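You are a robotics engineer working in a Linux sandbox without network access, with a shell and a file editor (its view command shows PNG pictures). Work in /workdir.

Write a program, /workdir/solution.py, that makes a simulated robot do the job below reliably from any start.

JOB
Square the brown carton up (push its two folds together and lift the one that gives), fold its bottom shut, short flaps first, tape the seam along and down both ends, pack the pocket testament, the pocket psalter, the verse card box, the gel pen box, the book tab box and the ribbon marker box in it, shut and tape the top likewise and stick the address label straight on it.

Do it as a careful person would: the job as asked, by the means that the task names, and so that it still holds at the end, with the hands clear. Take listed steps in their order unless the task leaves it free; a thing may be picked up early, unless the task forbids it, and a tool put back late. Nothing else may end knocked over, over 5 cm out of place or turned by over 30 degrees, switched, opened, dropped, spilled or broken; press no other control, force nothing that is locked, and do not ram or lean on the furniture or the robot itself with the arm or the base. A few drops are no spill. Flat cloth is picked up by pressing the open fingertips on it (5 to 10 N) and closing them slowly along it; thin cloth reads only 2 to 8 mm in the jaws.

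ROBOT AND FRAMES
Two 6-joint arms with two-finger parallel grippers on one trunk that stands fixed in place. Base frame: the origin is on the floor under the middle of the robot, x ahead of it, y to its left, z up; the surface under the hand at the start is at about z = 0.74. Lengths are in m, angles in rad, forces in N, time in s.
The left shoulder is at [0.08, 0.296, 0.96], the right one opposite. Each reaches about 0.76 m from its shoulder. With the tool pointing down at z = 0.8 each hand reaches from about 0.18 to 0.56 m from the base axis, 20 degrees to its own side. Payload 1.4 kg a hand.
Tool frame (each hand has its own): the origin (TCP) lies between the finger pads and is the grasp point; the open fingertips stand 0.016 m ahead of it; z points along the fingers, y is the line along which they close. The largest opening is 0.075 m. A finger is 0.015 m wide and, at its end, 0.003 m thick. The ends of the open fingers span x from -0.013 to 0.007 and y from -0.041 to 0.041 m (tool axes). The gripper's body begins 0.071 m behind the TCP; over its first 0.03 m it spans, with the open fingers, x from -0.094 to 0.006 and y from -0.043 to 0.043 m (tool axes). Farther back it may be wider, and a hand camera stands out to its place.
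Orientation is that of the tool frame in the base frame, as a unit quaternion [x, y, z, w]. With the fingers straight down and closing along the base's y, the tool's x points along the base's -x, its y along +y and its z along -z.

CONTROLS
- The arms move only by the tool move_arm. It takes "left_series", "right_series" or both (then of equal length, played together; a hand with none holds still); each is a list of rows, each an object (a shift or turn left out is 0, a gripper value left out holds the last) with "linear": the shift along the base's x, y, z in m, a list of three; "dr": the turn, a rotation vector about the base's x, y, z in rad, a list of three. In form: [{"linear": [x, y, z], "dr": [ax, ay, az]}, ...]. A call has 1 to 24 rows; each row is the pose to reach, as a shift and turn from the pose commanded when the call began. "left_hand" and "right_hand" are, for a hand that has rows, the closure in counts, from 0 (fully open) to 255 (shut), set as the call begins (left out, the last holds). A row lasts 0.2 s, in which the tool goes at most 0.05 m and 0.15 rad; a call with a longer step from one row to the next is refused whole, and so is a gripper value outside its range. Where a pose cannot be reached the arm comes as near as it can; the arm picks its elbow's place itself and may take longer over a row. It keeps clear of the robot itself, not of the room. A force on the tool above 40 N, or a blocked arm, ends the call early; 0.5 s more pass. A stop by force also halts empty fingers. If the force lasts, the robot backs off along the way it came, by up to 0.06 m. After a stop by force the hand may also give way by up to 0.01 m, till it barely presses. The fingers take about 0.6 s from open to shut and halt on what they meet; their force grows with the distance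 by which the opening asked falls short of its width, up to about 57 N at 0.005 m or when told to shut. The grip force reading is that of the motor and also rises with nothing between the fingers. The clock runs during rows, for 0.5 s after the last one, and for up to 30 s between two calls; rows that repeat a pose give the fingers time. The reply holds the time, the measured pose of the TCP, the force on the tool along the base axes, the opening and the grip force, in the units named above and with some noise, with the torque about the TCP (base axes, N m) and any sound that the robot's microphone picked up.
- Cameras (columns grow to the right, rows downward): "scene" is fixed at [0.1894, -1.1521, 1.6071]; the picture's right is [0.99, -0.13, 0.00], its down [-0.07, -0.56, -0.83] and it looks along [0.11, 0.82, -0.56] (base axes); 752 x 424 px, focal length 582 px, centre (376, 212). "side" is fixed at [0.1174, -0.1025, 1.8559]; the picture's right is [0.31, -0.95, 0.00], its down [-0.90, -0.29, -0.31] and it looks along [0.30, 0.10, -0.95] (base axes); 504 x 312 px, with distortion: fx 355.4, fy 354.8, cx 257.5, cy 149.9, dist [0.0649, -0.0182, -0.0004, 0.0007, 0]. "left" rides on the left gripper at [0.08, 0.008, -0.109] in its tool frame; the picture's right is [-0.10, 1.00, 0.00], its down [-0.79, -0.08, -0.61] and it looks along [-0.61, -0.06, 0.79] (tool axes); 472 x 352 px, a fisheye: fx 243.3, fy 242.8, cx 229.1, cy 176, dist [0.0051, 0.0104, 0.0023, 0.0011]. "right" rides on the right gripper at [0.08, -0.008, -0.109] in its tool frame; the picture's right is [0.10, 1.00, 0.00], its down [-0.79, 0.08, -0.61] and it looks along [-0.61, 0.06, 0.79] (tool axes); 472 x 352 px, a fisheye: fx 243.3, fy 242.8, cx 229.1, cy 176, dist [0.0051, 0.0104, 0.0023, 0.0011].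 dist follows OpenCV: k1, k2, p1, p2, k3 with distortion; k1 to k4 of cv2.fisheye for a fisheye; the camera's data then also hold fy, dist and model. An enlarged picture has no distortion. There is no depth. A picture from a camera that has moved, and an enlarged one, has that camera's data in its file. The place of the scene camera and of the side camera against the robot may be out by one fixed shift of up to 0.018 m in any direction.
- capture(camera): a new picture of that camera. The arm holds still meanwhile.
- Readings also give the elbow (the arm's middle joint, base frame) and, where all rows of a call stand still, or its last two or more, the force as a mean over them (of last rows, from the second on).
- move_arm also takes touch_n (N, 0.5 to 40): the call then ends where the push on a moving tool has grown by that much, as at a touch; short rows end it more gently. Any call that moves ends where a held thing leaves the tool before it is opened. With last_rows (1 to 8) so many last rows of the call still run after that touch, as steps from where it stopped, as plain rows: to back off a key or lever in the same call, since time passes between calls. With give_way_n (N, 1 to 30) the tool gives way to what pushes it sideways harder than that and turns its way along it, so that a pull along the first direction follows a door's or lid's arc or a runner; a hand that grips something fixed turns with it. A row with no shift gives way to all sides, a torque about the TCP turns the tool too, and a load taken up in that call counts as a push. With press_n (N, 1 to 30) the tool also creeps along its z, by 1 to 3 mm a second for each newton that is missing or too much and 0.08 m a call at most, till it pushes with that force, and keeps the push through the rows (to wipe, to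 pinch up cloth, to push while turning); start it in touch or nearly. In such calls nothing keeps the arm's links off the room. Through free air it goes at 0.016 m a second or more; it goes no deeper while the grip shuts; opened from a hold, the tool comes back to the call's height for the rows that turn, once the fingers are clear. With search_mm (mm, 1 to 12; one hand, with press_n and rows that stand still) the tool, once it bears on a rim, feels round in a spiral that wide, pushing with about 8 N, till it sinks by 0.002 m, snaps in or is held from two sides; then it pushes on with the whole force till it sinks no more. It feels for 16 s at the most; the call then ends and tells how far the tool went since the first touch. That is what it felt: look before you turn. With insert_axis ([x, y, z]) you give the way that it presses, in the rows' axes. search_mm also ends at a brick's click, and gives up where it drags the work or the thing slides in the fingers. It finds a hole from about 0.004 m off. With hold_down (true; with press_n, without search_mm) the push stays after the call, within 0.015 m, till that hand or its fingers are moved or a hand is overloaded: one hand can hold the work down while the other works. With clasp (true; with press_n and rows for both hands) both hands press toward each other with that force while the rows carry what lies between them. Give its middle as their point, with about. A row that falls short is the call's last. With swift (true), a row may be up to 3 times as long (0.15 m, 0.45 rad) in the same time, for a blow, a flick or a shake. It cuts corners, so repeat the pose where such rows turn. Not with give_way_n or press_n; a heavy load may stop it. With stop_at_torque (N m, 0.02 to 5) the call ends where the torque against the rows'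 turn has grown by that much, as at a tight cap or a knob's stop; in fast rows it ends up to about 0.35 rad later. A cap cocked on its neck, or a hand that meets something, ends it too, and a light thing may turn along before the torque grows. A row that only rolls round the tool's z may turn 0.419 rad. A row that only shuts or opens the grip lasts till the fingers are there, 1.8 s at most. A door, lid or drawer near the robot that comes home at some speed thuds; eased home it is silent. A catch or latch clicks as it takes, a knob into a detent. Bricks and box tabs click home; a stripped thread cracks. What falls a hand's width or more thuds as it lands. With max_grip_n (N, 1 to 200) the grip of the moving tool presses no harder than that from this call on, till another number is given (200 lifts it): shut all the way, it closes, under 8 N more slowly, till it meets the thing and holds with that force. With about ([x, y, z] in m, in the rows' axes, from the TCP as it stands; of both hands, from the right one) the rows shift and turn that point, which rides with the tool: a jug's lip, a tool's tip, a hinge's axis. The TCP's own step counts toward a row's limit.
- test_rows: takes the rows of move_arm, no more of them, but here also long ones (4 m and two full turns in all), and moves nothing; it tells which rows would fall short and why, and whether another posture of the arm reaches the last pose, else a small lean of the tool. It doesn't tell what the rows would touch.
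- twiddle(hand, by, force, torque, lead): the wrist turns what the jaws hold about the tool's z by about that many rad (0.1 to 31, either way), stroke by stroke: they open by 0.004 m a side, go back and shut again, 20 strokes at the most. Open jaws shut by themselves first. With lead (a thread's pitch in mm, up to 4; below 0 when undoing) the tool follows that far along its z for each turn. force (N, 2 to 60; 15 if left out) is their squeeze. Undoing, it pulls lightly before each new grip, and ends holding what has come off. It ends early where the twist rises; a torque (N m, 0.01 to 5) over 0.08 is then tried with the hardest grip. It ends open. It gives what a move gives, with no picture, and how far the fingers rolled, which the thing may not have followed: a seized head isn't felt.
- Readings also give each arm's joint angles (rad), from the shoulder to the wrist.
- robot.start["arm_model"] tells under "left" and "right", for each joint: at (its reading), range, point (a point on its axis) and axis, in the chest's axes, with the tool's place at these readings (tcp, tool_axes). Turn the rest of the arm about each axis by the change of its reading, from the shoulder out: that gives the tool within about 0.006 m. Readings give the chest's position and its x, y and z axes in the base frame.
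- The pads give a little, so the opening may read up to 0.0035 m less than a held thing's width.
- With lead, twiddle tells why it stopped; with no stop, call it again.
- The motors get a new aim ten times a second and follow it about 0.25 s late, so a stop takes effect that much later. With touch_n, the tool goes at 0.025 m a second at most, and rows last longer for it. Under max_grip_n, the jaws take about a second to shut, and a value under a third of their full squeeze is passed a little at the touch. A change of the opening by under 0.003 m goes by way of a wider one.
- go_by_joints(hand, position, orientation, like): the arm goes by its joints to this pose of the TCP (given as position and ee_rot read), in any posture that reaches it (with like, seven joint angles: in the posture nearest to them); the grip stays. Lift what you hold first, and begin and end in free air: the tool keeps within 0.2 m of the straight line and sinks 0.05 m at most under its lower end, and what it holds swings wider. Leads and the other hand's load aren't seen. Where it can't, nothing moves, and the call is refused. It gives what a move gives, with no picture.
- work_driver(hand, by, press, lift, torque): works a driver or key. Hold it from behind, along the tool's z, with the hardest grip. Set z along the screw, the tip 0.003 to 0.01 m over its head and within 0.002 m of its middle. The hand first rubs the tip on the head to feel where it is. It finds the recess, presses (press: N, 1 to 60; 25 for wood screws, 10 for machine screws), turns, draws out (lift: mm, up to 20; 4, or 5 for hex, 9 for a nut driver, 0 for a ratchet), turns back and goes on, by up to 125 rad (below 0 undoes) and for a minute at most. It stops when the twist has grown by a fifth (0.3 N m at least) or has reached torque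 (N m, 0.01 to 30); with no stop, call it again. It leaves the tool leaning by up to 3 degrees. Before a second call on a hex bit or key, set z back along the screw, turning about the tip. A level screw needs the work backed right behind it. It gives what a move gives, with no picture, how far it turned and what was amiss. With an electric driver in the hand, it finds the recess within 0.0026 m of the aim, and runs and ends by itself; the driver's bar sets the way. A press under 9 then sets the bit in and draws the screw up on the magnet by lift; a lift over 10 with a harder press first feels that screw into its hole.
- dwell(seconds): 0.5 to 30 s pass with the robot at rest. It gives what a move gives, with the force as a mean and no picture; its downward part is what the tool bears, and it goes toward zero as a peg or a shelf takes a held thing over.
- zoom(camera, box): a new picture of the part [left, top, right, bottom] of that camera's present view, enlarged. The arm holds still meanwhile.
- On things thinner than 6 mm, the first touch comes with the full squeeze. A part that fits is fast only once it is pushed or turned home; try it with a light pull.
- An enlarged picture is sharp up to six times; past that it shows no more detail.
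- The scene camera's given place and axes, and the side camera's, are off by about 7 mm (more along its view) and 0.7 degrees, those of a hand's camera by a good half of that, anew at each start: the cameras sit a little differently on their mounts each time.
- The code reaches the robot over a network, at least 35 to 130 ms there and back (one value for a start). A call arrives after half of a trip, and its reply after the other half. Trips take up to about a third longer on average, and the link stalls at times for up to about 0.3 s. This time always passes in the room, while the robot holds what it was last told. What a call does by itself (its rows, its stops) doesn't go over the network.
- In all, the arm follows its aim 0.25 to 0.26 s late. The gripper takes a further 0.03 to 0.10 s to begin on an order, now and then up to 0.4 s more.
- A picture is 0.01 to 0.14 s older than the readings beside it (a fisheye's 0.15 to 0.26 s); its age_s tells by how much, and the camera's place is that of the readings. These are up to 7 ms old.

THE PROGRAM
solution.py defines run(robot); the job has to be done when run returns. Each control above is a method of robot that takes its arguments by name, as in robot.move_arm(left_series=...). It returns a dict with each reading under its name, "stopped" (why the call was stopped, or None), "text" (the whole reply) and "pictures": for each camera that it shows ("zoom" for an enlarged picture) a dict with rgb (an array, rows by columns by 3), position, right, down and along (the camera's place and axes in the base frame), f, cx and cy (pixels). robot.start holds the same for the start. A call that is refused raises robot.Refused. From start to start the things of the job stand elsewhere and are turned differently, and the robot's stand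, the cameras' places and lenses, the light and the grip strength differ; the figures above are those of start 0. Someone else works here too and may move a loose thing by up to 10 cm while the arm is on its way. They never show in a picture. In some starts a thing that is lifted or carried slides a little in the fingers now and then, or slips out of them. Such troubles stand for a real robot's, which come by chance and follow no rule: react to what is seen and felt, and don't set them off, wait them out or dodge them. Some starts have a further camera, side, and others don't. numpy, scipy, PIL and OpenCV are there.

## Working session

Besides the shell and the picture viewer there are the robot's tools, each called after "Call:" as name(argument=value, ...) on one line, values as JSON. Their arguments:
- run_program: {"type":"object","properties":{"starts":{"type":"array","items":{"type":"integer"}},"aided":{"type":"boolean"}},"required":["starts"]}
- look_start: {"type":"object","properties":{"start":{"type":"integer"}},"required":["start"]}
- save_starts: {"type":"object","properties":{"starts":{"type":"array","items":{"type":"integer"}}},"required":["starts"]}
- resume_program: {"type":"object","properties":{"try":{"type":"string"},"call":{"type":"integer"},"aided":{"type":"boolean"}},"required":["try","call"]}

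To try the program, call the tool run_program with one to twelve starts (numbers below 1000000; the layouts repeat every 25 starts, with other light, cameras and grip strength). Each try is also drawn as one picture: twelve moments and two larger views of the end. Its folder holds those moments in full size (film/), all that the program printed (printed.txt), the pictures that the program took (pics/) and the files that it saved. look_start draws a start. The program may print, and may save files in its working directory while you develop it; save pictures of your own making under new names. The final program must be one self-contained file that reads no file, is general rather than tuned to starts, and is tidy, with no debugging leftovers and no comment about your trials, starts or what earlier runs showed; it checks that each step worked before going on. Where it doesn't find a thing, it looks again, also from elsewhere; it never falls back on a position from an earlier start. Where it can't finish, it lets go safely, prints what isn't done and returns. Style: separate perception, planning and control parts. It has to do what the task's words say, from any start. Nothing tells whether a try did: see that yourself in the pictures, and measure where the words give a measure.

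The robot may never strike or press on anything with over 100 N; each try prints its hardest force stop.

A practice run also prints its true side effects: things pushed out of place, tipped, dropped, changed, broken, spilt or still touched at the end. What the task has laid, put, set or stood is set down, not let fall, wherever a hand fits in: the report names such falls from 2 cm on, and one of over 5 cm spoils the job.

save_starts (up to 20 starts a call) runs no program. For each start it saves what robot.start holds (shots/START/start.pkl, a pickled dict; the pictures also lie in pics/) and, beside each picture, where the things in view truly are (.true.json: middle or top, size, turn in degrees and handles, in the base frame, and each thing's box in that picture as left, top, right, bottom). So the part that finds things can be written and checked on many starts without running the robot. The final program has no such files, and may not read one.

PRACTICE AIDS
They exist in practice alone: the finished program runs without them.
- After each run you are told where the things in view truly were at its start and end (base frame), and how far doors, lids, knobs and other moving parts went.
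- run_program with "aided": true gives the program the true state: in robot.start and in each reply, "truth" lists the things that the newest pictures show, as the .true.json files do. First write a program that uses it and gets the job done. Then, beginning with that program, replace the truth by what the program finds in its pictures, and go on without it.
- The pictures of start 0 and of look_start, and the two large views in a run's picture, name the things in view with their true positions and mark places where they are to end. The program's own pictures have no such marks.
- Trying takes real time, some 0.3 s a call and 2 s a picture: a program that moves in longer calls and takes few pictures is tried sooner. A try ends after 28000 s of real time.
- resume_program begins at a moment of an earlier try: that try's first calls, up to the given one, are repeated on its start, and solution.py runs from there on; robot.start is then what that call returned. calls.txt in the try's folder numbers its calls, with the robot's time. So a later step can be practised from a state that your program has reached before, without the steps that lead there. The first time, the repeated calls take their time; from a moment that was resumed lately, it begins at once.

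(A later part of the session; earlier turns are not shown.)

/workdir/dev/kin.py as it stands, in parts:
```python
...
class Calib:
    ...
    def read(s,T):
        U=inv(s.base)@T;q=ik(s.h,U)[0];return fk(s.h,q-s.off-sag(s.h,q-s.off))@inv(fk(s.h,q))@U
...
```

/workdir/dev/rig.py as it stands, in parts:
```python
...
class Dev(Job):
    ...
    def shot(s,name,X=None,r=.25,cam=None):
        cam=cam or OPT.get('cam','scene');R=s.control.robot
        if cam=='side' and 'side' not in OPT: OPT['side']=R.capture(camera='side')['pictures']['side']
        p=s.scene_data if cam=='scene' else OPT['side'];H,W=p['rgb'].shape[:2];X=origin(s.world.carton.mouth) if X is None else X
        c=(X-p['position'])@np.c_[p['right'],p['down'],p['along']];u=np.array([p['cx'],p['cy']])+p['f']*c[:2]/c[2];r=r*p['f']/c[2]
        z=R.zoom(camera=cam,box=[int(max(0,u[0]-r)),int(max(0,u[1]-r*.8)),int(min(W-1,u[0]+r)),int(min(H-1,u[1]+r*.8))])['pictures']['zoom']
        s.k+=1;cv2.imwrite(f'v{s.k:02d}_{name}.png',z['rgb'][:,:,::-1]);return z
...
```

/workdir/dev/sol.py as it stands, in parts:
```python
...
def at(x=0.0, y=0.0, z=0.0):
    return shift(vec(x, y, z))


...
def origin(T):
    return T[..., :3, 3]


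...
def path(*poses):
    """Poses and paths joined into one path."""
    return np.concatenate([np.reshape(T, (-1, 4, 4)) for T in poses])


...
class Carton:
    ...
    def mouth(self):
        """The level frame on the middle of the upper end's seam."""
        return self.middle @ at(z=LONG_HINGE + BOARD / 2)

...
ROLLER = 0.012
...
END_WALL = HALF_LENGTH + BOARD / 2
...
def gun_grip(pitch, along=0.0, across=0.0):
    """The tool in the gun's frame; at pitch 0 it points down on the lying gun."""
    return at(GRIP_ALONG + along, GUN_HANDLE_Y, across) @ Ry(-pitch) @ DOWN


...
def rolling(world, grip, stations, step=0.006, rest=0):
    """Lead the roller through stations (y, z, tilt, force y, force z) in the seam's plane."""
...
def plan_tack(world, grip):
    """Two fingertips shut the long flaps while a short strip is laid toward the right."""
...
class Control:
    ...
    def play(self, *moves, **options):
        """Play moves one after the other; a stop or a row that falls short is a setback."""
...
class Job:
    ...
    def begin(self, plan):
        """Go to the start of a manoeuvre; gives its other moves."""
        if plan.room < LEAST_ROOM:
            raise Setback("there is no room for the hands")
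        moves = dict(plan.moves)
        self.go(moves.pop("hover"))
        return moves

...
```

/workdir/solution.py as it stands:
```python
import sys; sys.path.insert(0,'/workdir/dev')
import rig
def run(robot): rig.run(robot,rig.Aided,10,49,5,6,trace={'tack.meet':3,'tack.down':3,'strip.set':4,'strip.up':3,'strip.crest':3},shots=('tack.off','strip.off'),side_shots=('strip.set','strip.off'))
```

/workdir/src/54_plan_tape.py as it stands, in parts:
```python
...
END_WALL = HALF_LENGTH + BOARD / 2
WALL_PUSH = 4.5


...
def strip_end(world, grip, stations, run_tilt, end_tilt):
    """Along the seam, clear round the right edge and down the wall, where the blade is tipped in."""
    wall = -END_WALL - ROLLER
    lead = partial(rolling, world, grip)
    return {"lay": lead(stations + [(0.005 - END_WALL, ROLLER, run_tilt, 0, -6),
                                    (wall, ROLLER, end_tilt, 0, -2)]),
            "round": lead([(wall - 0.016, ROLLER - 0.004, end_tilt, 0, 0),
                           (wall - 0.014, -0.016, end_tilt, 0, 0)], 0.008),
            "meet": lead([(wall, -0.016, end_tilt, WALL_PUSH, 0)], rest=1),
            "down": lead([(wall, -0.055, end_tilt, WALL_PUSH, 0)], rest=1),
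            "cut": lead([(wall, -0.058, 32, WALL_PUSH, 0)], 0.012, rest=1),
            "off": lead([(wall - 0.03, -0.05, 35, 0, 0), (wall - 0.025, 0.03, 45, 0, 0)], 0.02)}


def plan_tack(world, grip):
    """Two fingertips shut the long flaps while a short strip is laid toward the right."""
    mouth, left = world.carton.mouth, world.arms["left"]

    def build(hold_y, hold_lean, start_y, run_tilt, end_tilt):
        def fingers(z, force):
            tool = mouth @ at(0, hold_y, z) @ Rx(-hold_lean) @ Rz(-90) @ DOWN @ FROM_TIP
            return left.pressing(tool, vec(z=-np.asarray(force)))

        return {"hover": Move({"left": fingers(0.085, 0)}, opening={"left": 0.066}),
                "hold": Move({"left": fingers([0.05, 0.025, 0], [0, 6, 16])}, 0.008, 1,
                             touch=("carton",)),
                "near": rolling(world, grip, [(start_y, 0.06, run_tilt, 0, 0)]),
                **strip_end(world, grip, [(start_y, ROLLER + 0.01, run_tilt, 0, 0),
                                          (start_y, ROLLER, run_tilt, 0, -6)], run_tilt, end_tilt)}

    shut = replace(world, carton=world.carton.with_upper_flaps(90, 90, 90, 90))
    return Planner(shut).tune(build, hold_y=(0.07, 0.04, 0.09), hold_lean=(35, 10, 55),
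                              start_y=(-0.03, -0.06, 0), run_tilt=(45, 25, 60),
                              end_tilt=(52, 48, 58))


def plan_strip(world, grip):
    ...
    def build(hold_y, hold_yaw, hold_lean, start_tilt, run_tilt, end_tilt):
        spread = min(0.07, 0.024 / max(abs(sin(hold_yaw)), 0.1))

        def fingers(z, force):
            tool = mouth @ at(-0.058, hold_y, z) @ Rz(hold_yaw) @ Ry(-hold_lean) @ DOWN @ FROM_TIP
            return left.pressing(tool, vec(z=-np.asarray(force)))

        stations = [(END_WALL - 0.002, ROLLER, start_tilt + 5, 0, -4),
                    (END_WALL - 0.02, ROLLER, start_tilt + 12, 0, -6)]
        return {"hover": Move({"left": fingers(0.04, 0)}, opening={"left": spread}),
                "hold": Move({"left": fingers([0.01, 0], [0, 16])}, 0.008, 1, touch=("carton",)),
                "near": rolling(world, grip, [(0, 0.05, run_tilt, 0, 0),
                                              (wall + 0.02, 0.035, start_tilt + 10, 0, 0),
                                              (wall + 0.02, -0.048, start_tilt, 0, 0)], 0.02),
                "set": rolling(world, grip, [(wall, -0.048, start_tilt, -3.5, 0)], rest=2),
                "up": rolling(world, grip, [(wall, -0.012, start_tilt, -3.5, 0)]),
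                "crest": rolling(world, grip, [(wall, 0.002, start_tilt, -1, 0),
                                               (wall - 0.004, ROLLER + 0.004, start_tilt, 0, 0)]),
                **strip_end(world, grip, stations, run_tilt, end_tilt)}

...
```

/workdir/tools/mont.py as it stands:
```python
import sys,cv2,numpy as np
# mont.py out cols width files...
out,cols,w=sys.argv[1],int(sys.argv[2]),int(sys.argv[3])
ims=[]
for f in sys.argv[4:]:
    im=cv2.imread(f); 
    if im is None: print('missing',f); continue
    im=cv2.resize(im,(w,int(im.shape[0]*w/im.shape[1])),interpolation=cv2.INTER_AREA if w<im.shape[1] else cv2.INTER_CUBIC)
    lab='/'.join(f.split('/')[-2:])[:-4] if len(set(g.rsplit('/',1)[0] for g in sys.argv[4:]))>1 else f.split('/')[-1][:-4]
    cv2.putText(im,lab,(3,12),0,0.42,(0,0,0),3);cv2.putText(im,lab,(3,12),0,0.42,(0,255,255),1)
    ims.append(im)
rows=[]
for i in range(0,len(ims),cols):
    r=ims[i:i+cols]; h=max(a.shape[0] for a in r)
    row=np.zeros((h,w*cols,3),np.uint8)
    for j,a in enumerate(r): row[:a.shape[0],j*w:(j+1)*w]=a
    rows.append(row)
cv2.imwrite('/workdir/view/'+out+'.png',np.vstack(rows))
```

Call:
resume_program(try="049_start10", call=83, aided=true)

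```text
start 10: the program ran to its end; ended at 323 s after 55 calls; force stops 0; side effects: kit gun is still touched; picture: runs/052_start10/film.png
truly, at the start (base frame, m): brown carton middle [0.387, -0.009, 0.742], turned -100.0 degrees; pocket testament middle [0.304, 0.186, 0.752], turned -78.0 degrees; brown carton inside top [0.343, -0.001, 0.818], turned -100.0 degrees; pocket psalter middle [0.255, 0.299, 0.749], turned 80.0 degrees; verse card box middle [0.423, 0.167, 0.752], turned -91.0 degrees; gel pen box middle [0.547, 0.259, 0.751], turned -179.0 degrees; book tab box middle [0.431, 0.303, 0.75], turned -149.0 degrees; ribbon marker box middle [0.648, 0.311, 0.75], turned -68.0 degrees; address label middle [0.446, -0.493, 0.815], turned -92.0 degrees; brown carton back bottom flap middle [0.274, -0.142, 0.751], turned to 0.0 degrees (shut 90.0, open 0.0); brown carton front bottom flap middle [0.3, 0.006, 0.742], turned to 0.0 degrees (shut 90.0, open 0.0); brown carton left bottom flap middle [0.309, 0.04, 0.748], turned to 0.0 degrees (shut 90.0, open 0.0); brown carton right bottom flap middle [0.272, -0.177, 0.744], turned to -0.0 degrees (shut 90.0, open 0.0); brown carton back wall middle [0.362, -0.157, 0.751], turned to 178.0 degrees (shut 90.0, open 0.0); brown carton left wall middle [0.393, 0.026, 0.748], turned to 2.0 degrees (shut 90.0, open 0.0); brown carton right wall middle [0.356, -0.192, 0.744], turned to 2.0 degrees (shut 90.0, open 0.0)
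truly, at the end (base frame, m): brown carton middle [0.322, -0.056, 0.866], turned -98.0 degrees; pocket testament middle [0.304, 0.186, 0.752], turned -78.0 degrees; brown carton inside top [0.398, -0.066, 0.911], turned -98.0 degrees; pocket psalter middle [0.255, 0.299, 0.749], turned 80.0 degrees; verse card box middle [0.423, 0.167, 0.752], turned -91.0 degrees; gel pen box middle [0.547, 0.259, 0.751], turned -179.0 degrees; book tab box middle [0.431, 0.303, 0.75], turned -149.0 degrees; ribbon marker box middle [0.648, 0.311, 0.75], turned -68.0 degrees; address label middle [0.446, -0.493, 0.815], turned -92.0 degrees; red tape gun middle [0.349, -0.553, 1.301], turned -42.0 degrees; brown carton front bottom flap middle [0.36, -0.061, 0.917], turned to 90.3 degrees (shut 90.0, open 0.0); brown carton left bottom flap middle [0.41, 0.009, 0.913], turned to 90.0 degrees (shut 90.0, open 0.0); brown carton left wall middle [0.413, 0.047, 0.866], turned to 91.8 degrees (shut 90.0, open 0.0); brown carton back bottom flap middle [0.437, -0.066, 0.917], turned to 90.0 degrees (shut 90.0, open 0.0); brown carton right bottom flap middle [0.388, -0.136, 0.913], turned to 90.1 degrees (shut 90.0, open 0.0); brown carton back wall middle [0.475, -0.071, 0.866], turned to 88.2 degrees (shut 90.0, open 0.0)
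truly, parts that move: brown carton back bottom flap turns from 90 (shut) to 0 (open) degrees: 0 at the start, 0 to 90.3 on the way, 90 at the end; brown carton front bottom flap turns from 90 (shut) to 0 (open) degrees: 0 at the start, 0 to 90.3 on the way, 90.3 at the end; brown carton left bottom flap turns from 90 (shut) to 0 (open) degrees: 0 at the start, 0 to 90.1 on the way, 90 at the end; brown carton right bottom flap turns from 90 (shut) to 0 (open) degrees: -0 at the start, -0 to 90.1 on the way, 90.1 at the end; brown carton back wall turns from 90 (shut) to 0 (open) degrees: 178 at the start, 87.9 to 178 on the way, 88.2 at the end; brown carton left wall turns from 90 (shut) to 0 (open) degrees: 2 at the start, 2 to 92.1 on the way, 91.8 at the end; brown carton right wall turns from 90 (shut) to 0 (open) degrees: 2 at the start, 2 to 92.1 on the way, 91.8 at the end; brown carton left top flap turns from 90 (shut) to 0 (open) degrees: 1.1 at the start, 1 to 1.1 on the way, 1 at the end
```

```bash
cd /workdir; W=150 tools/log; tools/v 3 500 'v*[fft]'
```

```text
== step 5 call 83 tack the seam
 plan tack 1.13 0.0s hold_y=0.07 hold_lean=35 start_y=-0.03 run_tilt=45 end_tilt=52 
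 #85 219s tack.hold l:e[5 -17 19] F[0 1 25] ROLL[217 -300 -122] t4 d[0 -2 0] | carton[0.32,-0.055,0.866] y-98.0 t90
 #88 230s tack.lay r:e[0 -5 -10] F[2 -2 -1] ROLL[4 -136 1] t50 d[-2 0 -1] RRRR | carton[0.32,-0.055,0.866] y-98.0 t90
 #89 232s tack.round r:e[1 -8 -10] F[0 -3 -1] ROLL[0 -142 -17] t52 d[-2 -2 0] | carton[0.32,-0.056,0.866] y-98.0 t90
 . r:e[3 -9 -10] F[1 -4 -2] ROLL[-9 -120 -8] t54 d[-2 -2 -1] carton[0.32,-0.056,0.866] y-98.0 t90
 . r:e[6 -17 -10] F[0 -7 -1] ROLL[-7 -116 -9] t53 d[-2 -4 -1] carton[0.32,-0.056,0.866] y-98.0 t90
 . r:e[6 -17 -10] F[0 -6 -2] ROLL[-7 -116 -9] t53 d[-2 -4 -1] carton[0.32,-0.056,0.866] y-98.0 t90
 #92 235s tack.meet r:e[6 -17 -10] F[0 -6 -2] ROLL[-7 -116 -9] t53 d[-2 -4 -1] | carton[0.32,-0.056,0.866] y-98.0 t90
 . r:e[7 -17 -10] F[1 -6 -1] ROLL[-6 -116 -26] t53 d[-1 -3 -1] carton[0.32,-0.056,0.866] y-98.0 t90
 . r:e[7 -17 -9] F[0 -5 -2] ROLL[-5 -116 -42] t53 d[-1 -4 -1] carton[0.32,-0.056,0.866] y-98.0 t90
 . r:e[7 -16 -10] F[-1 -6 -2] ROLL[-5 -116 -48] t53 d[-2 -3 -1] carton[0.32,-0.056,0.866] y-98.0 t90
 #95 238s tack.down r:e[7 -16 -10] F[-1 -6 -2] ROLL[-5 -116 -48] t53 d[-2 -3 -1] | carton[0.32,-0.056,0.866] y-98.0 t90
 #96 241s tack.cut r:e[0 -18 -14] F[1 -6 -2] ROLL[7 -120 -50] t32 d[-1 -4 -2] S | carton[0.32,-0.056,0.866] y-98.0 t90
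 #97 243s tack.off r:e[1 -6 -9] F[0 4 -9] ROLL[4 -153 29] t44 d[-2 -1 -1] | carton[0.32,-0.056,0.866] y-98.0 t90
 #99 244s tack.hover l:e[0 0 0] F[-9 5 -4] ROLL[4 -153 29] t44 d[-2 -1 -1] | carton[0.32,-0.055,0.866] y-98.0 t90
 carton [0.396 -0.066] -8.0 off [1. 1.] 1 carton[0.32,-0.055,0.866] y-98.0 t90
== step 6 call 105 tape the seam
 grip [146.977 0.004 -0.009 0.001] [0.4 0.4 -0.1 -0.2 1.8 0.4 -0.9 0.6]
 plan strip 0.69 6.0s hold_y=0.075 hold_yaw=-53.9 hold_lean=72 start_tilt=13 run_tilt=44.9 end_tilt=52.1 crest:r.joint[1]=0.69[55 29 -55 71 43 52]
 #108 267s strip.hold l:e[31 -27 56] F[-2 2 18] ROLL[60 -574 265] t-21 d[-2 -1 0] | carton[0.324,-0.056,0.866] y-98.0 t90
 #110 276s strip.near r:e[-6 -8 -12] F[-3 -9 -10] ROLL[1 145 -45] t14 d[-3 -1 1] | carton[0.324,-0.056,0.866] y-98.0 t90
 . r:e[-4 4 -9] F[4 9 1] ROLL[1 128 -48] t12 d[-5 3 0] carton[0.324,-0.056,0.866] y-98.0 t90
 . r:e[-2 19 -3] F[4 14 1] ROLL[1 124 -47] t13 d[-6 4 1] R carton[0.324,-0.056,0.866] y-98.0 t90
 . r:e[-2 19 -3] F[4 9 -1] ROLL[2 124 -47] t13 d[-6 4 1] R carton[0.324,-0.056,0.866] y-98.0 t90
 #113 279s strip.set r:e[-2 18 -4] F[4 9 -1] ROLL[2 124 -47] t13 d[-6 4 1] R | carton[0.324,-0.056,0.866] y-98.0 t90
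 . r:e[-2 18 -1] F[-4 -3 -11] ROLL[2 124 -29] t13 d[-6 3 2] carton[0.324,-0.056,0.866] y-98.0 t90
 . r:e[-2 17 -2] F[-4 -4 -11] ROLL[2 124 -14] t13 d[-6 4 1] carton[0.324,-0.056,0.866] y-98.0 t90
 . r:e[-2 18 -2] F[-3 -4 -11] ROLL[1 124 -9] t13 d[-6 4 1] carton[0.324,-0.056,0.866] y-98.0 t90
 #118 283s strip.up r:e[-2 18 -2] F[-3 -4 -11] ROLL[1 124 -9] t13 d[-6 4 1] | carton[0.324,-0.056,0.866] y-98.0 t90
 . r:e[-5 8 -6] F[-3 -6 -11] ROLL[-2 124 -1] t13 d[-6 2 1] carton[0.324,-0.056,0.866] y-98.0 t90
 . r:e[-7 -2 -11] F[-4 -6 -11] ROLL[-1 120 8] t12 d[-6 1 0] carton[0.324,-0.056,0.866] y-98.0 t90
 . r:e[-7 -4 -12] F[-5 -9 -12] ROLL[1 124 19] t13 d[-5 1 0] carton[0.324,-0.056,0.866] y-98.0 t90
 #121 286s strip.crest r:e[-7 -4 -11] F[-5 -9 -12] ROLL[1 124 19] t13 d[-5 1 0] | carton[0.324,-0.056,0.866] y-98.0 t90
 #124 302s strip.lay r:e[0 -7 -10] F[-2 -1 -1] ROLL[4 -138 1] t50 d[-1 -3 1] RRRRRRR | carton[0.324,-0.056,0.866] y-98.0 t90
 #125 304s strip.round r:e[0 -6 -10] F[1 -4 -2] ROLL[0 -140 -17] t52 d[-1 -4 1] | carton[0.324,-0.056,0.866] y-98.0 t90
 #126 306s strip.meet r:e[6 -16 -11] F[0 -8 -2] ROLL[-8 -116 -11] t53 d[0 -5 0] | carton[0.324,-0.056,0.866] y-98.0 t90
 #127 308s strip.down r:e[5 -17 -12] F[1 -5 -2] ROLL[-8 -116 -49] t54 d[0 -5 0] | carton[0.324,-0.056,0.866] y-98.0 t90
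 #128 310s strip.cut r:e[1 -18 -14] F[2 -6 -7] ROLL[7 -119 -51] t33 d[0 -6 1] S | carton[0.325,-0.056,0.866] y-98.0 t90
 #129 312s strip.off r:e[0 -5 -8] F[-1 4 -10] ROLL[1 -152 30] t44 d[-1 -2 1] | carton[0.325,-0.056,0.866] y-98.0 t90
 #132 314s strip.hover l:e[-1 -1 1] F[-1 0 -2] ROLL[2 -152 30] t44 d[-1 -2 1] | carton[0.322,-0.056,0.866] y-98.0 t90
 carton [0.398 -0.067] -8.0 off [2. -1.] 0 carton[0.322,-0.056,0.866] y-98.0 t90
== step 7 call 138 put the tape gun back
```

View /workdir/view/a.png

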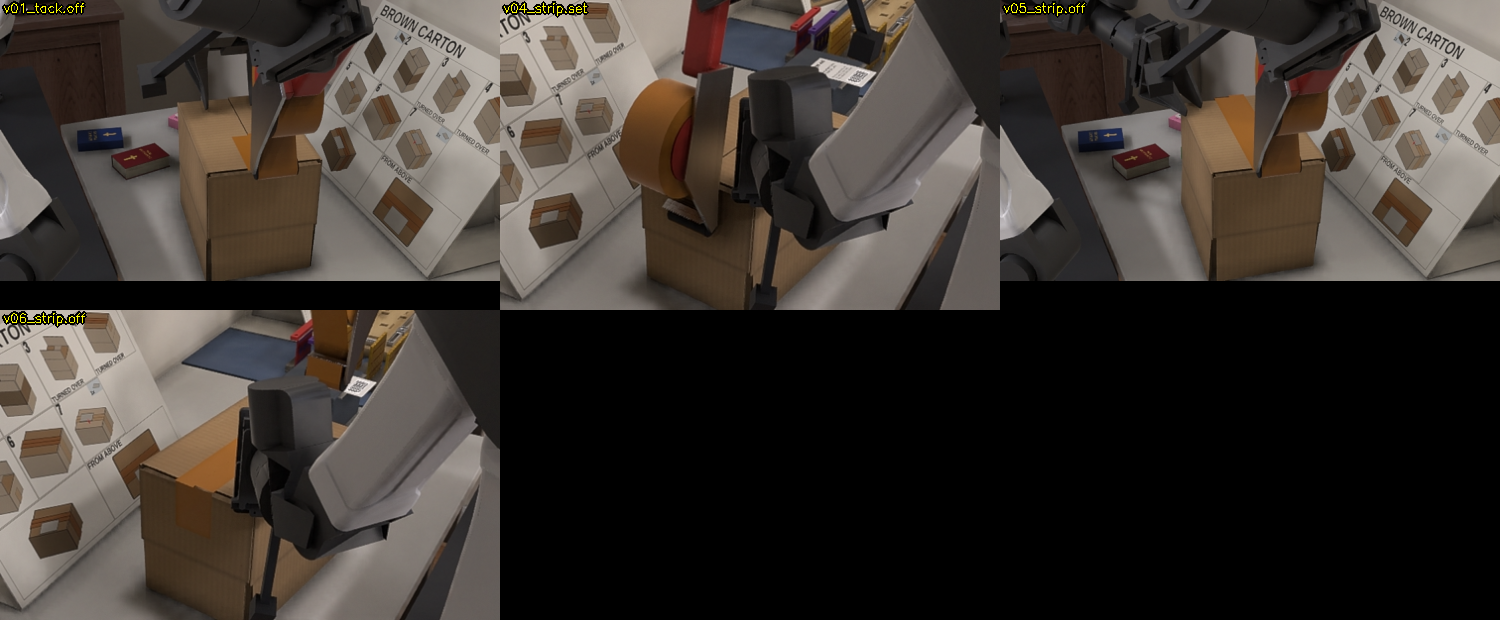

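```bash
cd /workdir; cat runs/036_start10/solution.py | cut -c1-220; cut -c1-150 runs/036_start10/printed.txt | tail -32; cat runs/037_start10/solution.py | cut -c1-220
```

```text
import sys; sys.path.insert(0,'/workdir/dev')
from steps import *
def run(robot):
    b=Bot(robot,10,34,89);B=b.mem['B'];HOLD['g']=b.mem['g']
    def look(n,y=-.1):
        b.zoom('scene',app(B,[0,y,-0.02]),0.1,n)
    b.cap('scene');fitgrip(b)
    c=b.truth['brown carton'];B=b.mem['B']=pose([*c['centre'][:2],.918],rz(d(c['yaw']+90)))@pose([.0765,0,0])
    def go(y,z,t,F=(0,0,0),x=0):
        b.move(right=held(B,y,z,t,F,x),v=.006,w=.05,hold=2,say=False);print(y,z,t,F,b.F('right'),end='');roller(b,B)
        return 'snap' in b.r['text']
    for y in np.arange(-.14,-.3,-.015):
        if go(round(y,3),.04,40):break
    look('a')
    go(-.15,-.02,70)
    for F in (0,3,6,9): go(-.125,-.02,70,(0,F,0))
    for z in (-.035,-.05,-.065): go(-.125,z,70,(0,9,0))
    go(-.125,-.055,70);go(-.14,-.055,60)
    for t in (45,30,15):
        if go(-.15,-.055,t):break
    for y in (-.17,-.19,-.21,-.23,-.25):
        if go(y,-.055,15):break
    go(-.22,0,20,x=.1);look('b')
   grip [131.5214   0.0079  -0.0084   0.0002] [-0.   0.2  0.1  3.3 -1.3  0.8 -0.8  0.2]
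-0.14 0.04 40 (0, 0, 0) [-2.5  1.2 -9.3]   roller [ 0.002  -0.1369  0.0418] tilt 40.1 axis [0.9999 0.005  0.0142]
-0.155 0.04 40 (0, 0, 0) [-1.2  2.5 -7.7]   roller [ 0.0039 -0.1556  0.0395] tilt 39.6 axis [ 1.     -0.0044  0.009 ]
-0.17 0.04 40 (0, 0, 0) [-0.1  2.8 -9.2]   roller [ 0.0045 -0.1718  0.0389] tilt 39.5 axis [ 0.9999 -0.003   0.0098]
-0.185 0.04 40 (0, 0, 0) [ 1.6 -1.1 -0.4]   roller [ 0.0029 -0.1865  0.0399] tilt 39.7 axis [ 1.     -0.0028  0.0016]
-0.2 0.04 40 (0, 0, 0) [-0.4  3.8 -8.6]   roller [ 0.0026 -0.2013  0.038 ] tilt 39.4 axis [ 1.     -0.0043  0.0035]
   TEXT ['heard: snap']
-0.215 0.04 40 (0, 0, 0) [-0.8  3.3 -8.5]   roller [ 0.0022 -0.2174  0.0382] tilt 39.2 axis [1.     0.0003 0.0026]
-0.15 -0.02 70 (0, 0, 0) [-0.5  3.2 -3.8]   roller [ 0.0004 -0.1516 -0.0241] tilt 69.2 axis [ 1.     -0.0002 -0.0016]
-0.125 -0.02 70 (0, 0, 0) [ 0.3 -4.4 -3.8]   roller [ 0.0001 -0.126  -0.0248] tilt 69.5 axis [1.     0.0036 0.0034]
-0.125 -0.02 70 (0, 3, 0) [-1.3  2.8 -3.4]   roller [ 0.0003 -0.1241 -0.0215] tilt 69.9 axis [ 1.     -0.0002 -0.0031]
   TEXT ['heard: rip']
-0.125 -0.02 70 (0, 6, 0) [ 0.8 -0.4 -5.1]   roller [ 0.0007 -0.1229 -0.0206] tilt 70.0 axis [ 1.     -0.0004 -0.0022]
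-0.125 -0.02 70 (0, 9, 0) [  0.3 -10.7  -3.6]   roller [ 0.0037 -0.1209 -0.0184] tilt 70.6 axis [ 0.9999 -0.0121 -0.002 ]
   TEXT ['heard: rip']
-0.125 -0.035 70 (0, 9, 0) [ 1.1 -4.8 -1.7]   roller [ 0.0034 -0.121  -0.0326] tilt 70.6 axis [ 0.9999 -0.0124 -0.0047]
-0.125 -0.05 70 (0, 9, 0) [ 0.6 -6.8 -5.5]   roller [-0.0049 -0.121  -0.0504] tilt 70.6 axis [ 0.9999  0.0065 -0.0105]
-0.125 -0.065 70 (0, 9, 0) [-0.8 -4.8 -1.9]   roller [-0.0048 -0.1207 -0.0628] tilt 70.7 axis [ 0.9999  0.0054 -0.0126]
-0.125 -0.055 70 (0, 0, 0) [ 0.3 -4.5 -4.5]   roller [ 0.0006 -0.1254 -0.0579] tilt 69.7 axis [ 1.     -0.0004  0.0036]
-0.14 -0.055 60 (0, 0, 0) [-0.3 -0.4 -6.8]   roller [ 0.003  -0.1396 -0.0561] tilt 59.9 axis [0.9998 0.0018 0.0186]
-0.15 -0.055 45 (0, 0, 0) [ 0.8 -0.9 -5.3]   roller [ 0.0034 -0.1481 -0.0544] tilt 45.1 axis [0.9999 0.006  0.013 ]
-0.15 -0.055 30 (0, 0, 0) [-3.1 -1.2 -8.4]   roller [ 0.0039 -0.1483 -0.0523] tilt 30.0 axis [0.9999 0.007  0.0148]
-0.15 -0.055 15 (0, 0, 0) [-2.7 -3.6 -8.8]   roller [ 0.0065 -0.1515 -0.0521] tilt 14.8 axis [0.9998 0.0069 0.0174]
-0.17 -0.055 15 (0, 0, 0) [ 0.6  1.6 -4.5]   roller [ 0.0051 -0.1663 -0.0531] tilt 15.4 axis [ 1.     -0.0012  0.0081]
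-0.19 -0.055 15 (0, 0, 0) [ 2.3  1.5 -0.4]   roller [ 0.0053 -0.1872 -0.0521] tilt 15.4 axis [ 0.9999 -0.007   0.0108]
-0.21 -0.055 15 (0, 0, 0) [ 3.4  0.4 -1.2]   roller [ 0.0052 -0.2087 -0.054 ] tilt 15.0 axis [ 0.9999 -0.002   0.0127]
   TEXT ['heard: snap']
-0.23 -0.055 15 (0, 0, 0) [-0.7  1.9 -7.3]   roller [ 0.0056 -0.2288 -0.053 ] tilt 15.1 axis [ 0.9999 -0.004   0.0112]
-0.22 0 20 (0, 0, 0) [-3.6  2.  -9.3]   roller [ 0.1043 -0.2216  0.0023] tilt 19.5 axis [ 0.9999 -0.0064  0.0115]
import sys; sys.path.insert(0,'/workdir/dev')
from steps import *
def run(robot):
    b=Bot(robot,10,36,117);B=b.mem['B'];HOLD['g']=b.mem['g']
    def look(n,y=-.07):
        b.zoom('scene',app(B,[0,y,-0.0]),0.1,n)
    b.cap('scene')
    def go(y,z,t,F=(0,0,0),x=0):
        b.move(right=held(B,y,z,t,F,x),v=.008,w=.06,hold=2,say=False);print(y,z,t,F,b.F('right'),end='');roller(b,B)
        return 'snap' in b.r['text']
    go(-.2,.05,35);go(0,.04,40)
    for F in (0,2,4,6):go(0,.012,40,(0,0,-F))
    go(0,.025,40);go(-.06,.025,45);go(-.06,.012,45,(0,0,-6));go(-.06,.03,45);go(-.14,.03,60);go(-.135,-.008,70)
    go(-.125,-.008,70,(0,5,0));go(-.125,-.055,70,(0,5,0))
    for t in (50,40,30,20,12):
        if go(-.125,-.055,t,(0,5,0)):break
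    b.zoom('side',app(B,[0,-.11,0]),0.12,'up')
    go(-.15,-.05,20);go(-.15,0,20,x=.08);look('b')
```

```bash
cd /workdir; ls runs | tail -2
tools/build; cat > solution.py <<'E'
import sys; sys.path.insert(0,'/workdir/dev')
import rig
from sol import *
def run(robot):
    j=rig.run(robot,rig.Aided,10,52,7,6);w=j.world;c=j.control;g=gun_grip(*j.held)
    m=j.begin(plan_tack(w,g));c.play(m['hold']);wall=-END_WALL-ROLLER
    j.go(rolling(w,g,[(wall-.03,0.03,52,0,0)]))
    def go(*st):
        m=rolling(w,g,[st],rest=1);m.label=str(np.round(st,3)[1:4]);c.play(m)
    go(wall-.014,-.016,52,0,0)
    for F in (4.5,7,10): go(wall,-.016,52,F,0)
    go(wall-.03,-.016,52,0,0);go(wall-.03,.05,52,0,0);j.shot('a',origin(w.carton.mouth@at(y=-.11)),.12)
    go(wall-.014,-.035,52,0,0)
    for t in (56,60,64,68,72): go(wall,-.035,t,5.5,0)
    go(wall-.03,-.016,52,0,0);go(wall-.03,.05,52,0,0);j.shot('b',origin(w.carton.mouth@at(y=-.11)),.12)
E
```

```text
051_start10
052_start10
```

Call:
resume_program(try="052_start10", call=138, aided=true)

```text
start 10: the program ran to its end; ended at 365 s after 19 calls; force stops 0; side effects: kit carton back bottom is still touched; kit carton front bottom is still touched; kit gun is still touched; picture: runs/053_start10/film.png
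truly, at the start (base frame, m): brown carton middle [0.387, -0.009, 0.742], turned -100.0 degrees; pocket testament middle [0.304, 0.186, 0.752], turned -78.0 degrees; brown carton inside top [0.343, -0.001, 0.818], turned -100.0 degrees; pocket psalter middle [0.255, 0.299, 0.749], turned 80.0 degrees; verse card box middle [0.423, 0.167, 0.752], turned -91.0 degrees; gel pen box middle [0.547, 0.259, 0.751], turned -179.0 degrees; book tab box middle [0.431, 0.303, 0.75], turned -149.0 degrees; ribbon marker box middle [0.648, 0.311, 0.75], turned -68.0 degrees; address label middle [0.446, -0.493, 0.815], turned -92.0 degrees; brown carton back bottom flap middle [0.274, -0.142, 0.751], turned to 0.0 degrees (shut 90.0, open 0.0); brown carton front bottom flap middle [0.3, 0.006, 0.742], turned to 0.0 degrees (shut 90.0, open 0.0); brown carton left bottom flap middle [0.309, 0.04, 0.748], turned to 0.0 degrees (shut 90.0, open 0.0); brown carton right bottom flap middle [0.272, -0.177, 0.744], turned to -0.0 degrees (shut 90.0, open 0.0); brown carton back wall middle [0.362, -0.157, 0.751], turned to 178.0 degrees (shut 90.0, open 0.0); brown carton left wall middle [0.393, 0.026, 0.748], turned to 2.0 degrees (shut 90.0, open 0.0); brown carton right wall middle [0.356, -0.192, 0.744], turned to 2.0 degrees (shut 90.0, open 0.0)
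truly, at the end (base frame, m): brown carton middle [0.326, -0.057, 0.866], turned -98.0 degrees; pocket testament middle [0.304, 0.186, 0.752], turned -78.0 degrees; brown carton inside top [0.403, -0.067, 0.911], turned -98.0 degrees; pocket psalter middle [0.255, 0.299, 0.749], turned 80.0 degrees; verse card box middle [0.423, 0.167, 0.752], turned -91.0 degrees; gel pen box middle [0.547, 0.259, 0.751], turned -179.0 degrees; book tab box middle [0.431, 0.303, 0.75], turned -149.0 degrees; ribbon marker box middle [0.648, 0.311, 0.75], turned -68.0 degrees; address label middle [0.446, -0.493, 0.815], turned -92.0 degrees; brown carton left bottom flap middle [0.414, 0.008, 0.913], turned to 90.0 degrees (shut 90.0, open 0.0); brown carton left wall middle [0.418, 0.046, 0.866], turned to 91.9 degrees (shut 90.0, open 0.0); brown carton front bottom flap middle [0.364, -0.062, 0.917], turned to 90.3 degrees (shut 90.0, open 0.0); brown carton back bottom flap middle [0.442, -0.067, 0.917], turned to 90.3 degrees (shut 90.0, open 0.0); red tape gun middle [0.365, -0.303, 1.095], turned 82.0 degrees; brown carton back wall middle [0.479, -0.072, 0.866], turned to 88.1 degrees (shut 90.0, open 0.0); brown carton left top flap middle [0.418, 0.046, 0.781], turned to 1.0 degrees (shut 90.0, open 0.0)
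truly, parts that move: brown carton back bottom flap turns from 90 (shut) to 0 (open) degrees: 0 at the start, 0 to 90.3 on the way, 90.3 at the end; brown carton front bottom flap turns from 90 (shut) to 0 (open) degrees: 0 at the start, 0 to 90.3 on the way, 90.3 at the end; brown carton left bottom flap turns from 90 (shut) to 0 (open) degrees: 0 at the start, 0 to 90.1 on the way, 90 at the end; brown carton right bottom flap turns from 90 (shut) to 0 (open) degrees: -0 at the start, -0 to 90.1 on the way, 90.1 at the end; brown carton back wall turns from 90 (shut) to 0 (open) degrees: 178 at the start, 87.9 to 178 on the way, 88.1 at the end; brown carton left wall turns from 90 (shut) to 0 (open) degrees: 2 at the start, 2 to 92.1 on the way, 91.9 at the end; brown carton right wall turns from 90 (shut) to 0 (open) degrees: 2 at the start, 2 to 92.1 on the way, 91.8 at the end; brown carton left top flap turns from 90 (shut) to 0 (open) degrees: 1.1 at the start, 1 to 1.1 on the way, 1 at the end
```

```bash
cd /workdir; W=150 tools/log; tools/v 2 500
```

```text
== step 7 call 138 put the tape gun back
 plan tack 1.12 0.0s hold_y=0.07 hold_lean=35 start_y=-0.03 run_tilt=45 end_tilt=52 
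 #140 331s tack.hold l:e[4 -8 18] F[-2 4 24] ROLL[58 -575 264] t-21 d[-1 1 1] | carton[0.326,-0.056,0.866] y-98.0 t90
 #142 337s [-0.016 52. 0. ] r:e[0 -5 -9] F[1 -4 -1] ROLL[0 -138 -15] t52 d[-1 -4 1] | carton[0.326,-0.057,0.866] y-98.0 t90
 #143 339s [-0.016 52. 4.5 ] r:e[5 -15 -11] F[-2 -2 -7] ROLL[-8 -115 -10] t53 d[0 -4 0] | carton[0.326,-0.057,0.866] y-98.0 t90
 #144 340s [-0.016 52. 7. ] r:e[10 -23 -13] F[1 -8 -1] ROLL[-9 -113 -8] t54 d[0 -6 -1] R | carton[0.326,-0.057,0.866] y-98.0 t90
 #145 341s [-0.016 52. 10. ] r:e[15 -32 -18] F[-1 -5 -6] ROLL[-11 -110 -7] t54 d[1 -7 -2] | carton[0.326,-0.057,0.866] y-98.0 t90
 #146 344s [-0.016 52. 0. ] r:e[0 -5 -9] F[-2 4 -6] ROLL[-1 -152 -13] t53 d[0 -3 0] | carton[0.326,-0.057,0.866] y-98.0 t90
 #147 347s [0.05 52. 0. ] r:e[2 -6 -8] F[-1 4 -8] ROLL[3 -156 50] t51 d[-1 -3 0] | carton[0.326,-0.057,0.866] y-98.0 t90
 #149 351s [-0.035 52. 0. ] r:e[0 -5 -9] F[0 -5 -2] ROLL[0 -138 -34] t52 d[-1 -4 -1] | carton[0.326,-0.057,0.866] y-98.0 t90
 #150 353s [-0.035 56. 5.5 ] r:e[7 -18 -13] F[-1 -3 -2] ROLL[-10 -113 -27] t58 d[0 -6 -1] | carton[0.326,-0.057,0.866] y-98.0 t90
 #151 354s [-0.035 60. 5.5 ] r:e[8 -17 -15] F[-2 0 -2] ROLL[-10 -114 -28] t62 d[0 -5 -1] | carton[0.326,-0.057,0.866] y-98.0 t90
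 #152 356s [-0.035 64. 5.5 ] r:e[7 -15 -14] F[-1 -1 -3] ROLL[-9 -114 -26] t66 d[0 -5 -2] | carton[0.326,-0.057,0.866] y-98.0 t90
 #153 357s [-0.035 68. 5.5 ] r:e[6 -13 -14] F[-1 -2 -2] ROLL[-9 -115 -27] t70 d[-1 -5 -2] | carton[0.326,-0.057,0.866] y-98.0 t90
 #154 358s [-0.035 72. 5.5 ] r:e[8 -12 -14] F[-1 3 -4] ROLL[-8 -115 -26] t74 d[0 -6 -2] | carton[0.326,-0.057,0.866] y-98.0 t90
 #155 362s [-0.016 52. 0. ] r:e[1 -7 -9] F[1 0 -6] ROLL[1 -156 -16] t52 d[0 -5 0] | carton[0.326,-0.057,0.866] y-98.0 t90
 #156 365s [0.05 52. 0. ] r:e[1 -6 -9] F[-1 3 -7] ROLL[3 -156 49] t51 d[-1 -4 -1] | carton[0.326,-0.057,0.866] y-98.0 t90
```

View /workdir/view/a.png

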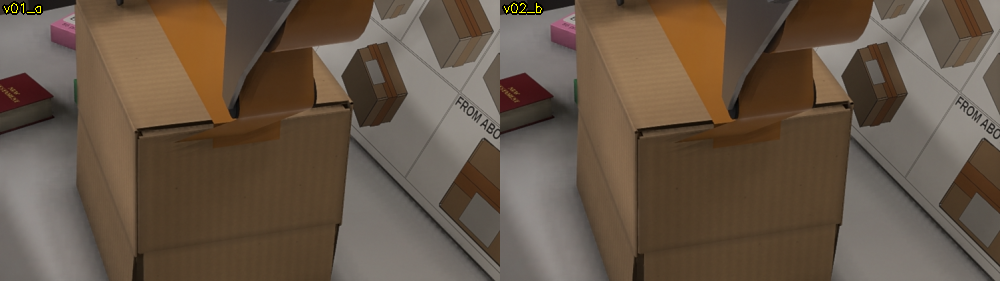

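```bash
cd /workdir
python3 - <<'E'
p='src/54_plan_tape.py';s=open(p).read()
s=s.replace("WALL_PUSH = 4.5\n","STICK = 9.0                         # the roller's push that makes the tape stick\n")
s=s.replace('[(wall, -0.058, 32, WALL_PUSH, 0)]','[(wall, -0.058, 32, 5, 0)]').replace('WALL_PUSH','STICK').replace(', 0, -6)',', 0, -STICK)').replace('start_tilt, -3.5, 0','start_tilt, -6, 0').replace('start_tilt + 5, 0, -4','start_tilt + 5, 0, -6')
s=s.replace('-0.016, end_tilt','-0.018, end_tilt').replace("[0.01, 0], [0, 16]","[0.01, 0], [0, 21]")
s=s.replace("end_tilt=(52, 48, 58)","end_tilt=(57, 52, 65)")
open(p,'w').write(s)
E
tools/sol "rig.Aided,10,49,5,15,shots=('strip.off','stow.land'),side_shots=('strip.off',)"; tools/dry
```

```text
 plan tack 1.13 0.0s hold_y=0.07 hold_lean=35 start_y=-0.03 run_tilt=45 end_tilt=57
 plan strip 0.56 5.6s hold_y=0.075 hold_yaw=-48.3 hold_lean=72 start_tilt=13 run_tilt=44.9 end_tilt=57.1 crest:r.joint[1]=0.56[ 55  31 -58  74  43  53]
 plan put_gun 3.13 0.0s pitch=20 rear=62 slide=0
 plan tumble 1.23 0.6s x=0.38 y=-0.019 yaw=-1.54 height=-0.00539 left_dip=24.3 right_dip=28.4 left_cone=35.9 right_cone=32.1 cone_gain=6.79
 plan tumble 0.96 3.0s x=0.426 y=-0.019 yaw=-2.72 height=0.0275 left_dip=28.1 right_dip=25.1 left_cone=30.4 right_cone=41.7 cone_gain=19.7
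 plan pick 1.50 0.0s pitch=35 roll=0
 plan pick -3.73 0.1s pitch=31 roll=-8 hover:l.joint[0]=-3.73[-25  31  20  72   9 139] lower:l.joint[0]=-3.72[-26  39  22  61   9 139]
 plan stow 0.57 1.8s y=-0.0597 lean=11.9 entry_x=-0.00662 entry_y=0.00533 entry_lean=3.1 free:l.work[0]=0.57
 plan pick 2.16 0.0s pitch=35 roll=0
 plan pick 1.95 0.0s pitch=35 roll=0
 plan stow 0.97 0.0s y=-0.0312 lean=16.6 entry_x=-0.00426 entry_y=0 entry_lean=5
 plan pick 1.01 0.0s pitch=35 roll=-8
 plan pick -6.16 0.1s pitch=31 roll=-8 hover:l.joint[0]=-6.16[-22  55 -23  92   1 153] lower:l.joint[0]=-6.15[-23  61 -20  84   1 153]
 plan stow 1.00 0.0s y=-0.0562 lean=10 entry_x=0.0108 entry_y=0.005 entry_lean=20.9
 plan pick 2.25 0.0s pitch=35 roll=0
 plan pick -9.34 0.2s pitch=31 roll=8 hover:l.joint[0]=-9.34[  4  84 -77 114  12 164]
 plan stow 0.99 0.0s y=-0.052 lean=16.6 entry_x=-0.00426 entry_y=0 entry_lean=5
 plan pick -9.20 0.2s pitch=40 roll=-8 hover:l.joint[0]=-9.20[-10  26  34  74 -10 171] lower:l.joint[0]=-9.20[-10  36  36  62 -10 171]
 plan pick -0.68 0.2s pitch=31 roll=-8 hover:l.free[0]=-0.68
 plan stow -5.07 1.8s y=-0.02 lean=11.1 entry_x=0.03 entry_y=0.04 entry_lean=11 hover:l.joint[0]=-5.03[ -46   64  -77  116  -38 -147] enter:l.joint[3]=-5.07[ -48   71  -77  117  -30 -146]
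Traceback (most recent call last):
  File "/workdir/dev/rig.py", line 121, in run
    try:S[i][1]()
        ~~~~~~~^^
  File "/workdir/dev/sol.py", line 1337, in pack
    moves = self.begin(plan_stow(world, name, grip, pile_x, height))
  File "/workdir/dev/sol.py", line 1231, in begin
    raise Setback("there is no room for the hands")
sol.Setback: there is no room for the hands
```

Call:
resume_program(try="049_start10", call=83, aided=true)

```text
start 10: the program ran to its end; ended at 460 s after 94 calls; force stops 0; side effects: none; picture: runs/054_start10/film.png
truly, at the start (base frame, m): brown carton middle [0.387, -0.009, 0.742], turned -100.0 degrees; pocket testament middle [0.304, 0.186, 0.752], turned -78.0 degrees; brown carton inside top [0.343, -0.001, 0.818], turned -100.0 degrees; pocket psalter middle [0.255, 0.299, 0.749], turned 80.0 degrees; verse card box middle [0.423, 0.167, 0.752], turned -91.0 degrees; gel pen box middle [0.547, 0.259, 0.751], turned -179.0 degrees; book tab box middle [0.431, 0.303, 0.75], turned -149.0 degrees; ribbon marker box middle [0.648, 0.311, 0.75], turned -68.0 degrees; address label middle [0.446, -0.493, 0.815], turned -92.0 degrees; brown carton back bottom flap middle [0.274, -0.142, 0.751], turned to 0.0 degrees (shut 90.0, open 0.0); brown carton front bottom flap middle [0.3, 0.006, 0.742], turned to 0.0 degrees (shut 90.0, open 0.0); brown carton left bottom flap middle [0.309, 0.04, 0.748], turned to 0.0 degrees (shut 90.0, open 0.0); brown carton right bottom flap middle [0.272, -0.177, 0.744], turned to -0.0 degrees (shut 90.0, open 0.0); brown carton back wall middle [0.362, -0.157, 0.751], turned to 178.0 degrees (shut 90.0, open 0.0); brown carton left wall middle [0.393, 0.026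, 0.748], turned to 2.0 degrees (shut 90.0, open 0.0); brown carton right wall middle [0.356, -0.192, 0.744], turned to 2.0 degrees (shut 90.0, open 0.0)
truly, at the end (base frame, m): brown carton middle [0.5, -0.028, 0.792], turned -90.0 degrees; pocket testament middle [0.304, 0.186, 0.752], turned -78.0 degrees; pocket psalter middle [0.255, 0.299, 0.749], turned 80.0 degrees; verse card box middle [0.423, 0.167, 0.752], turned -91.0 degrees; gel pen box middle [0.547, 0.259, 0.751], turned -179.0 degrees; book tab box middle [0.431, 0.303, 0.75], turned -149.0 degrees; ribbon marker box middle [0.648, 0.311, 0.75], turned -68.0 degrees; address label middle [0.446, -0.493, 0.815], turned -92.0 degrees; brown carton left wall middle [0.424, 0.087, 0.793], turned to 91.8 degrees (shut 90.0, open 0.0); brown carton left top flap middle [0.424, 0.086, 0.878], turned to 1.0 degrees (shut 90.0, open 0.0); brown carton back top flap middle [0.348, -0.022, 0.882], turned to 1.3 degrees (shut 90.0, open 0.0); brown carton left bottom flap middle [0.422, 0.048, 0.746], turned to 90.0 degrees (shut 90.0, open 0.0); brown carton right top flap middle [0.423, -0.137, 0.878], turned to -0.0 degrees (shut 90.0, open 0.0); brown carton back wall middle [0.347, -0.022, 0.793], turned to 88.2 degrees (shut 90.0, open 0.0); brown carton back bottom flap middle [0.385, -0.023, 0.742], turned to 89.8 degrees (shut 90.0, open 0.0); brown carton right wall middle [0.423, -0.137, 0.793], turned to 91.8 degrees (shut 90.0, open 0.0)
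truly, parts that move: brown carton back bottom flap turns from 90 (shut) to 0 (open) degrees: 0 at the start, 0 to 90.3 on the way, 89.8 at the end; brown carton front bottom flap turns from 90 (shut) to 0 (open) degrees: 0 at the start, 0 to 90.3 on the way, 90.3 at the end; brown carton left bottom flap turns from 90 (shut) to 0 (open) degrees: 0 at the start, 0 to 90.3 on the way, 90 at the end; brown carton right bottom flap turns from 90 (shut) to 0 (open) degrees: -0 at the start, -0 to 90.3 on the way, 90 at the end; brown carton back wall turns from 90 (shut) to 0 (open) degrees: 178 at the start, 87.9 to 178 on the way, 88.2 at the end; brown carton left wall turns from 90 (shut) to 0 (open) degrees: 2 at the start, 2 to 92.1 on the way, 91.8 at the end; brown carton right wall turns from 90 (shut) to 0 (open) degrees: 2 at the start, 2 to 92.1 on the way, 91.8 at the end; brown carton left top flap turns from 90 (shut) to 0 (open) degrees: 1.1 at the start, 1 to 1.1 on the way, 1 at the end
```

```bash
cd /workdir; W=170 tools/log '==|plan|down|set|\.up|cut|carton \[|stow\.(l|f)|swivel|Error|Setback'; tools/v 4 450 'v*[_.][ol][fa][fn]*'
```

```text
== step 5 call 83 tack the seam
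 plan tack 1.13 0.0s hold_y=0.07 hold_lean=35 start_y=-0.03 run_tilt=45 end_tilt=57 
 #91 238s tack.down r:e[12 -27 -15] F[0 -6 -1] ROLL[-10 -113 -44] t59 d[0 -5 -3] R | carton[0.32,-0.055,0.866] y-98.0 t90
 #92 240s tack.cut r:e[2 -21 -14] F[-2 -4 -8] ROLL[8 -117 -48] t33 d[-2 -5 -2] S | carton[0.32,-0.056,0.866] y-98.0 t90
 carton [0.396 -0.066] -8.0 off [1. 1.] 1 carton[0.32,-0.055,0.866] y-98.0 t90
== step 6 call 100 tape the seam
 plan strip 0.69 5.3s hold_y=0.075 hold_yaw=-48.3 hold_lean=72 start_tilt=13 run_tilt=44.9 end_tilt=57.1 crest:r.joint[1]=0.69[55 30 -56 71 43 52]
 #106 279s strip.set r:e[2 35 2] F[3 12 0] ROLL[2 119 -48] t12 d[-6 8 1] R | carton[0.327,-0.056,0.866] y-98.0 t90
 #107 281s strip.up r:e[0 35 1] F[-4 -2 -10] ROLL[1 119 -12] t12 d[-6 7 1] R | carton[0.327,-0.056,0.866] y-98.0 t90
 #115 307s strip.down r:e[13 -27 -14] F[-3 -8 -1] ROLL[-9 -112 -44] t59 d[1 -6 -2] | carton[0.329,-0.057,0.866] y-97.0 t90
 #116 310s strip.cut r:e[3 -19 -14] F[-1 -4 -8] ROLL[9 -117 -50] t33 d[0 -5 0] SRS | carton[0.33,-0.057,0.866] y-96.0 t90
 carton [0.4 -0.064] -6.0 off [4. 2.] 2 carton[0.324,-0.056,0.866] y-96.0 t90
== step 7 call 127 put the tape gun back
 plan put_gun 3.03 0.0s pitch=20 rear=62 slide=0 
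 #133 342s put_gun.swivel r:e[7 -3 5] F[-6 0 16] ROLL[-159 -360 -355] t-4 d[152 -1 95] | carton[0.324,-0.056,0.866] y-96.0 t90
== step 8 call 135 lay it down
 plan tumble 1.23 0.7s x=0.38 y=-0.019 yaw=-1.54 height=-0.00539 left_dip=24.3 right_dip=28.4 left_cone=35.9 right_cone=32.1 cone_gain=6.79 
 carton [0.378 -0.024] -1.0 off [-2. -5.] 1 carton[0.378,-0.024,0.895] y-91.0 t180
== step 9 call 152 stand it upright
 plan tumble 0.98 2.9s x=0.423 y=-0.0254 yaw=-3 height=0.0273 left_dip=28.2 right_dip=25.1 left_cone=27.4 right_cone=43.8 cone_gain=20 
 carton [0.423 -0.028] 0.0 off [-0. -3.] 3 carton[0.5,-0.028,0.792] y-90.0 t90
== step 10 call 172 pack the pocket testament
 plan pick 1.50 0.0s pitch=35 roll=0 
 plan pick -3.73 0.2s pitch=31 roll=-8 hover:l.joint[0]=-3.73[-25 31 20 72 9 139] lower:l.joint[0]=-3.72[-26 39 22 61 9 139]
 raise Setback(trouble)
sol.Setback: left hand out of reach,approached as far as the arm can: row 11 (row 11: the arm would meet the robot's body; short by 0.005 m and 0.07 rad)
```

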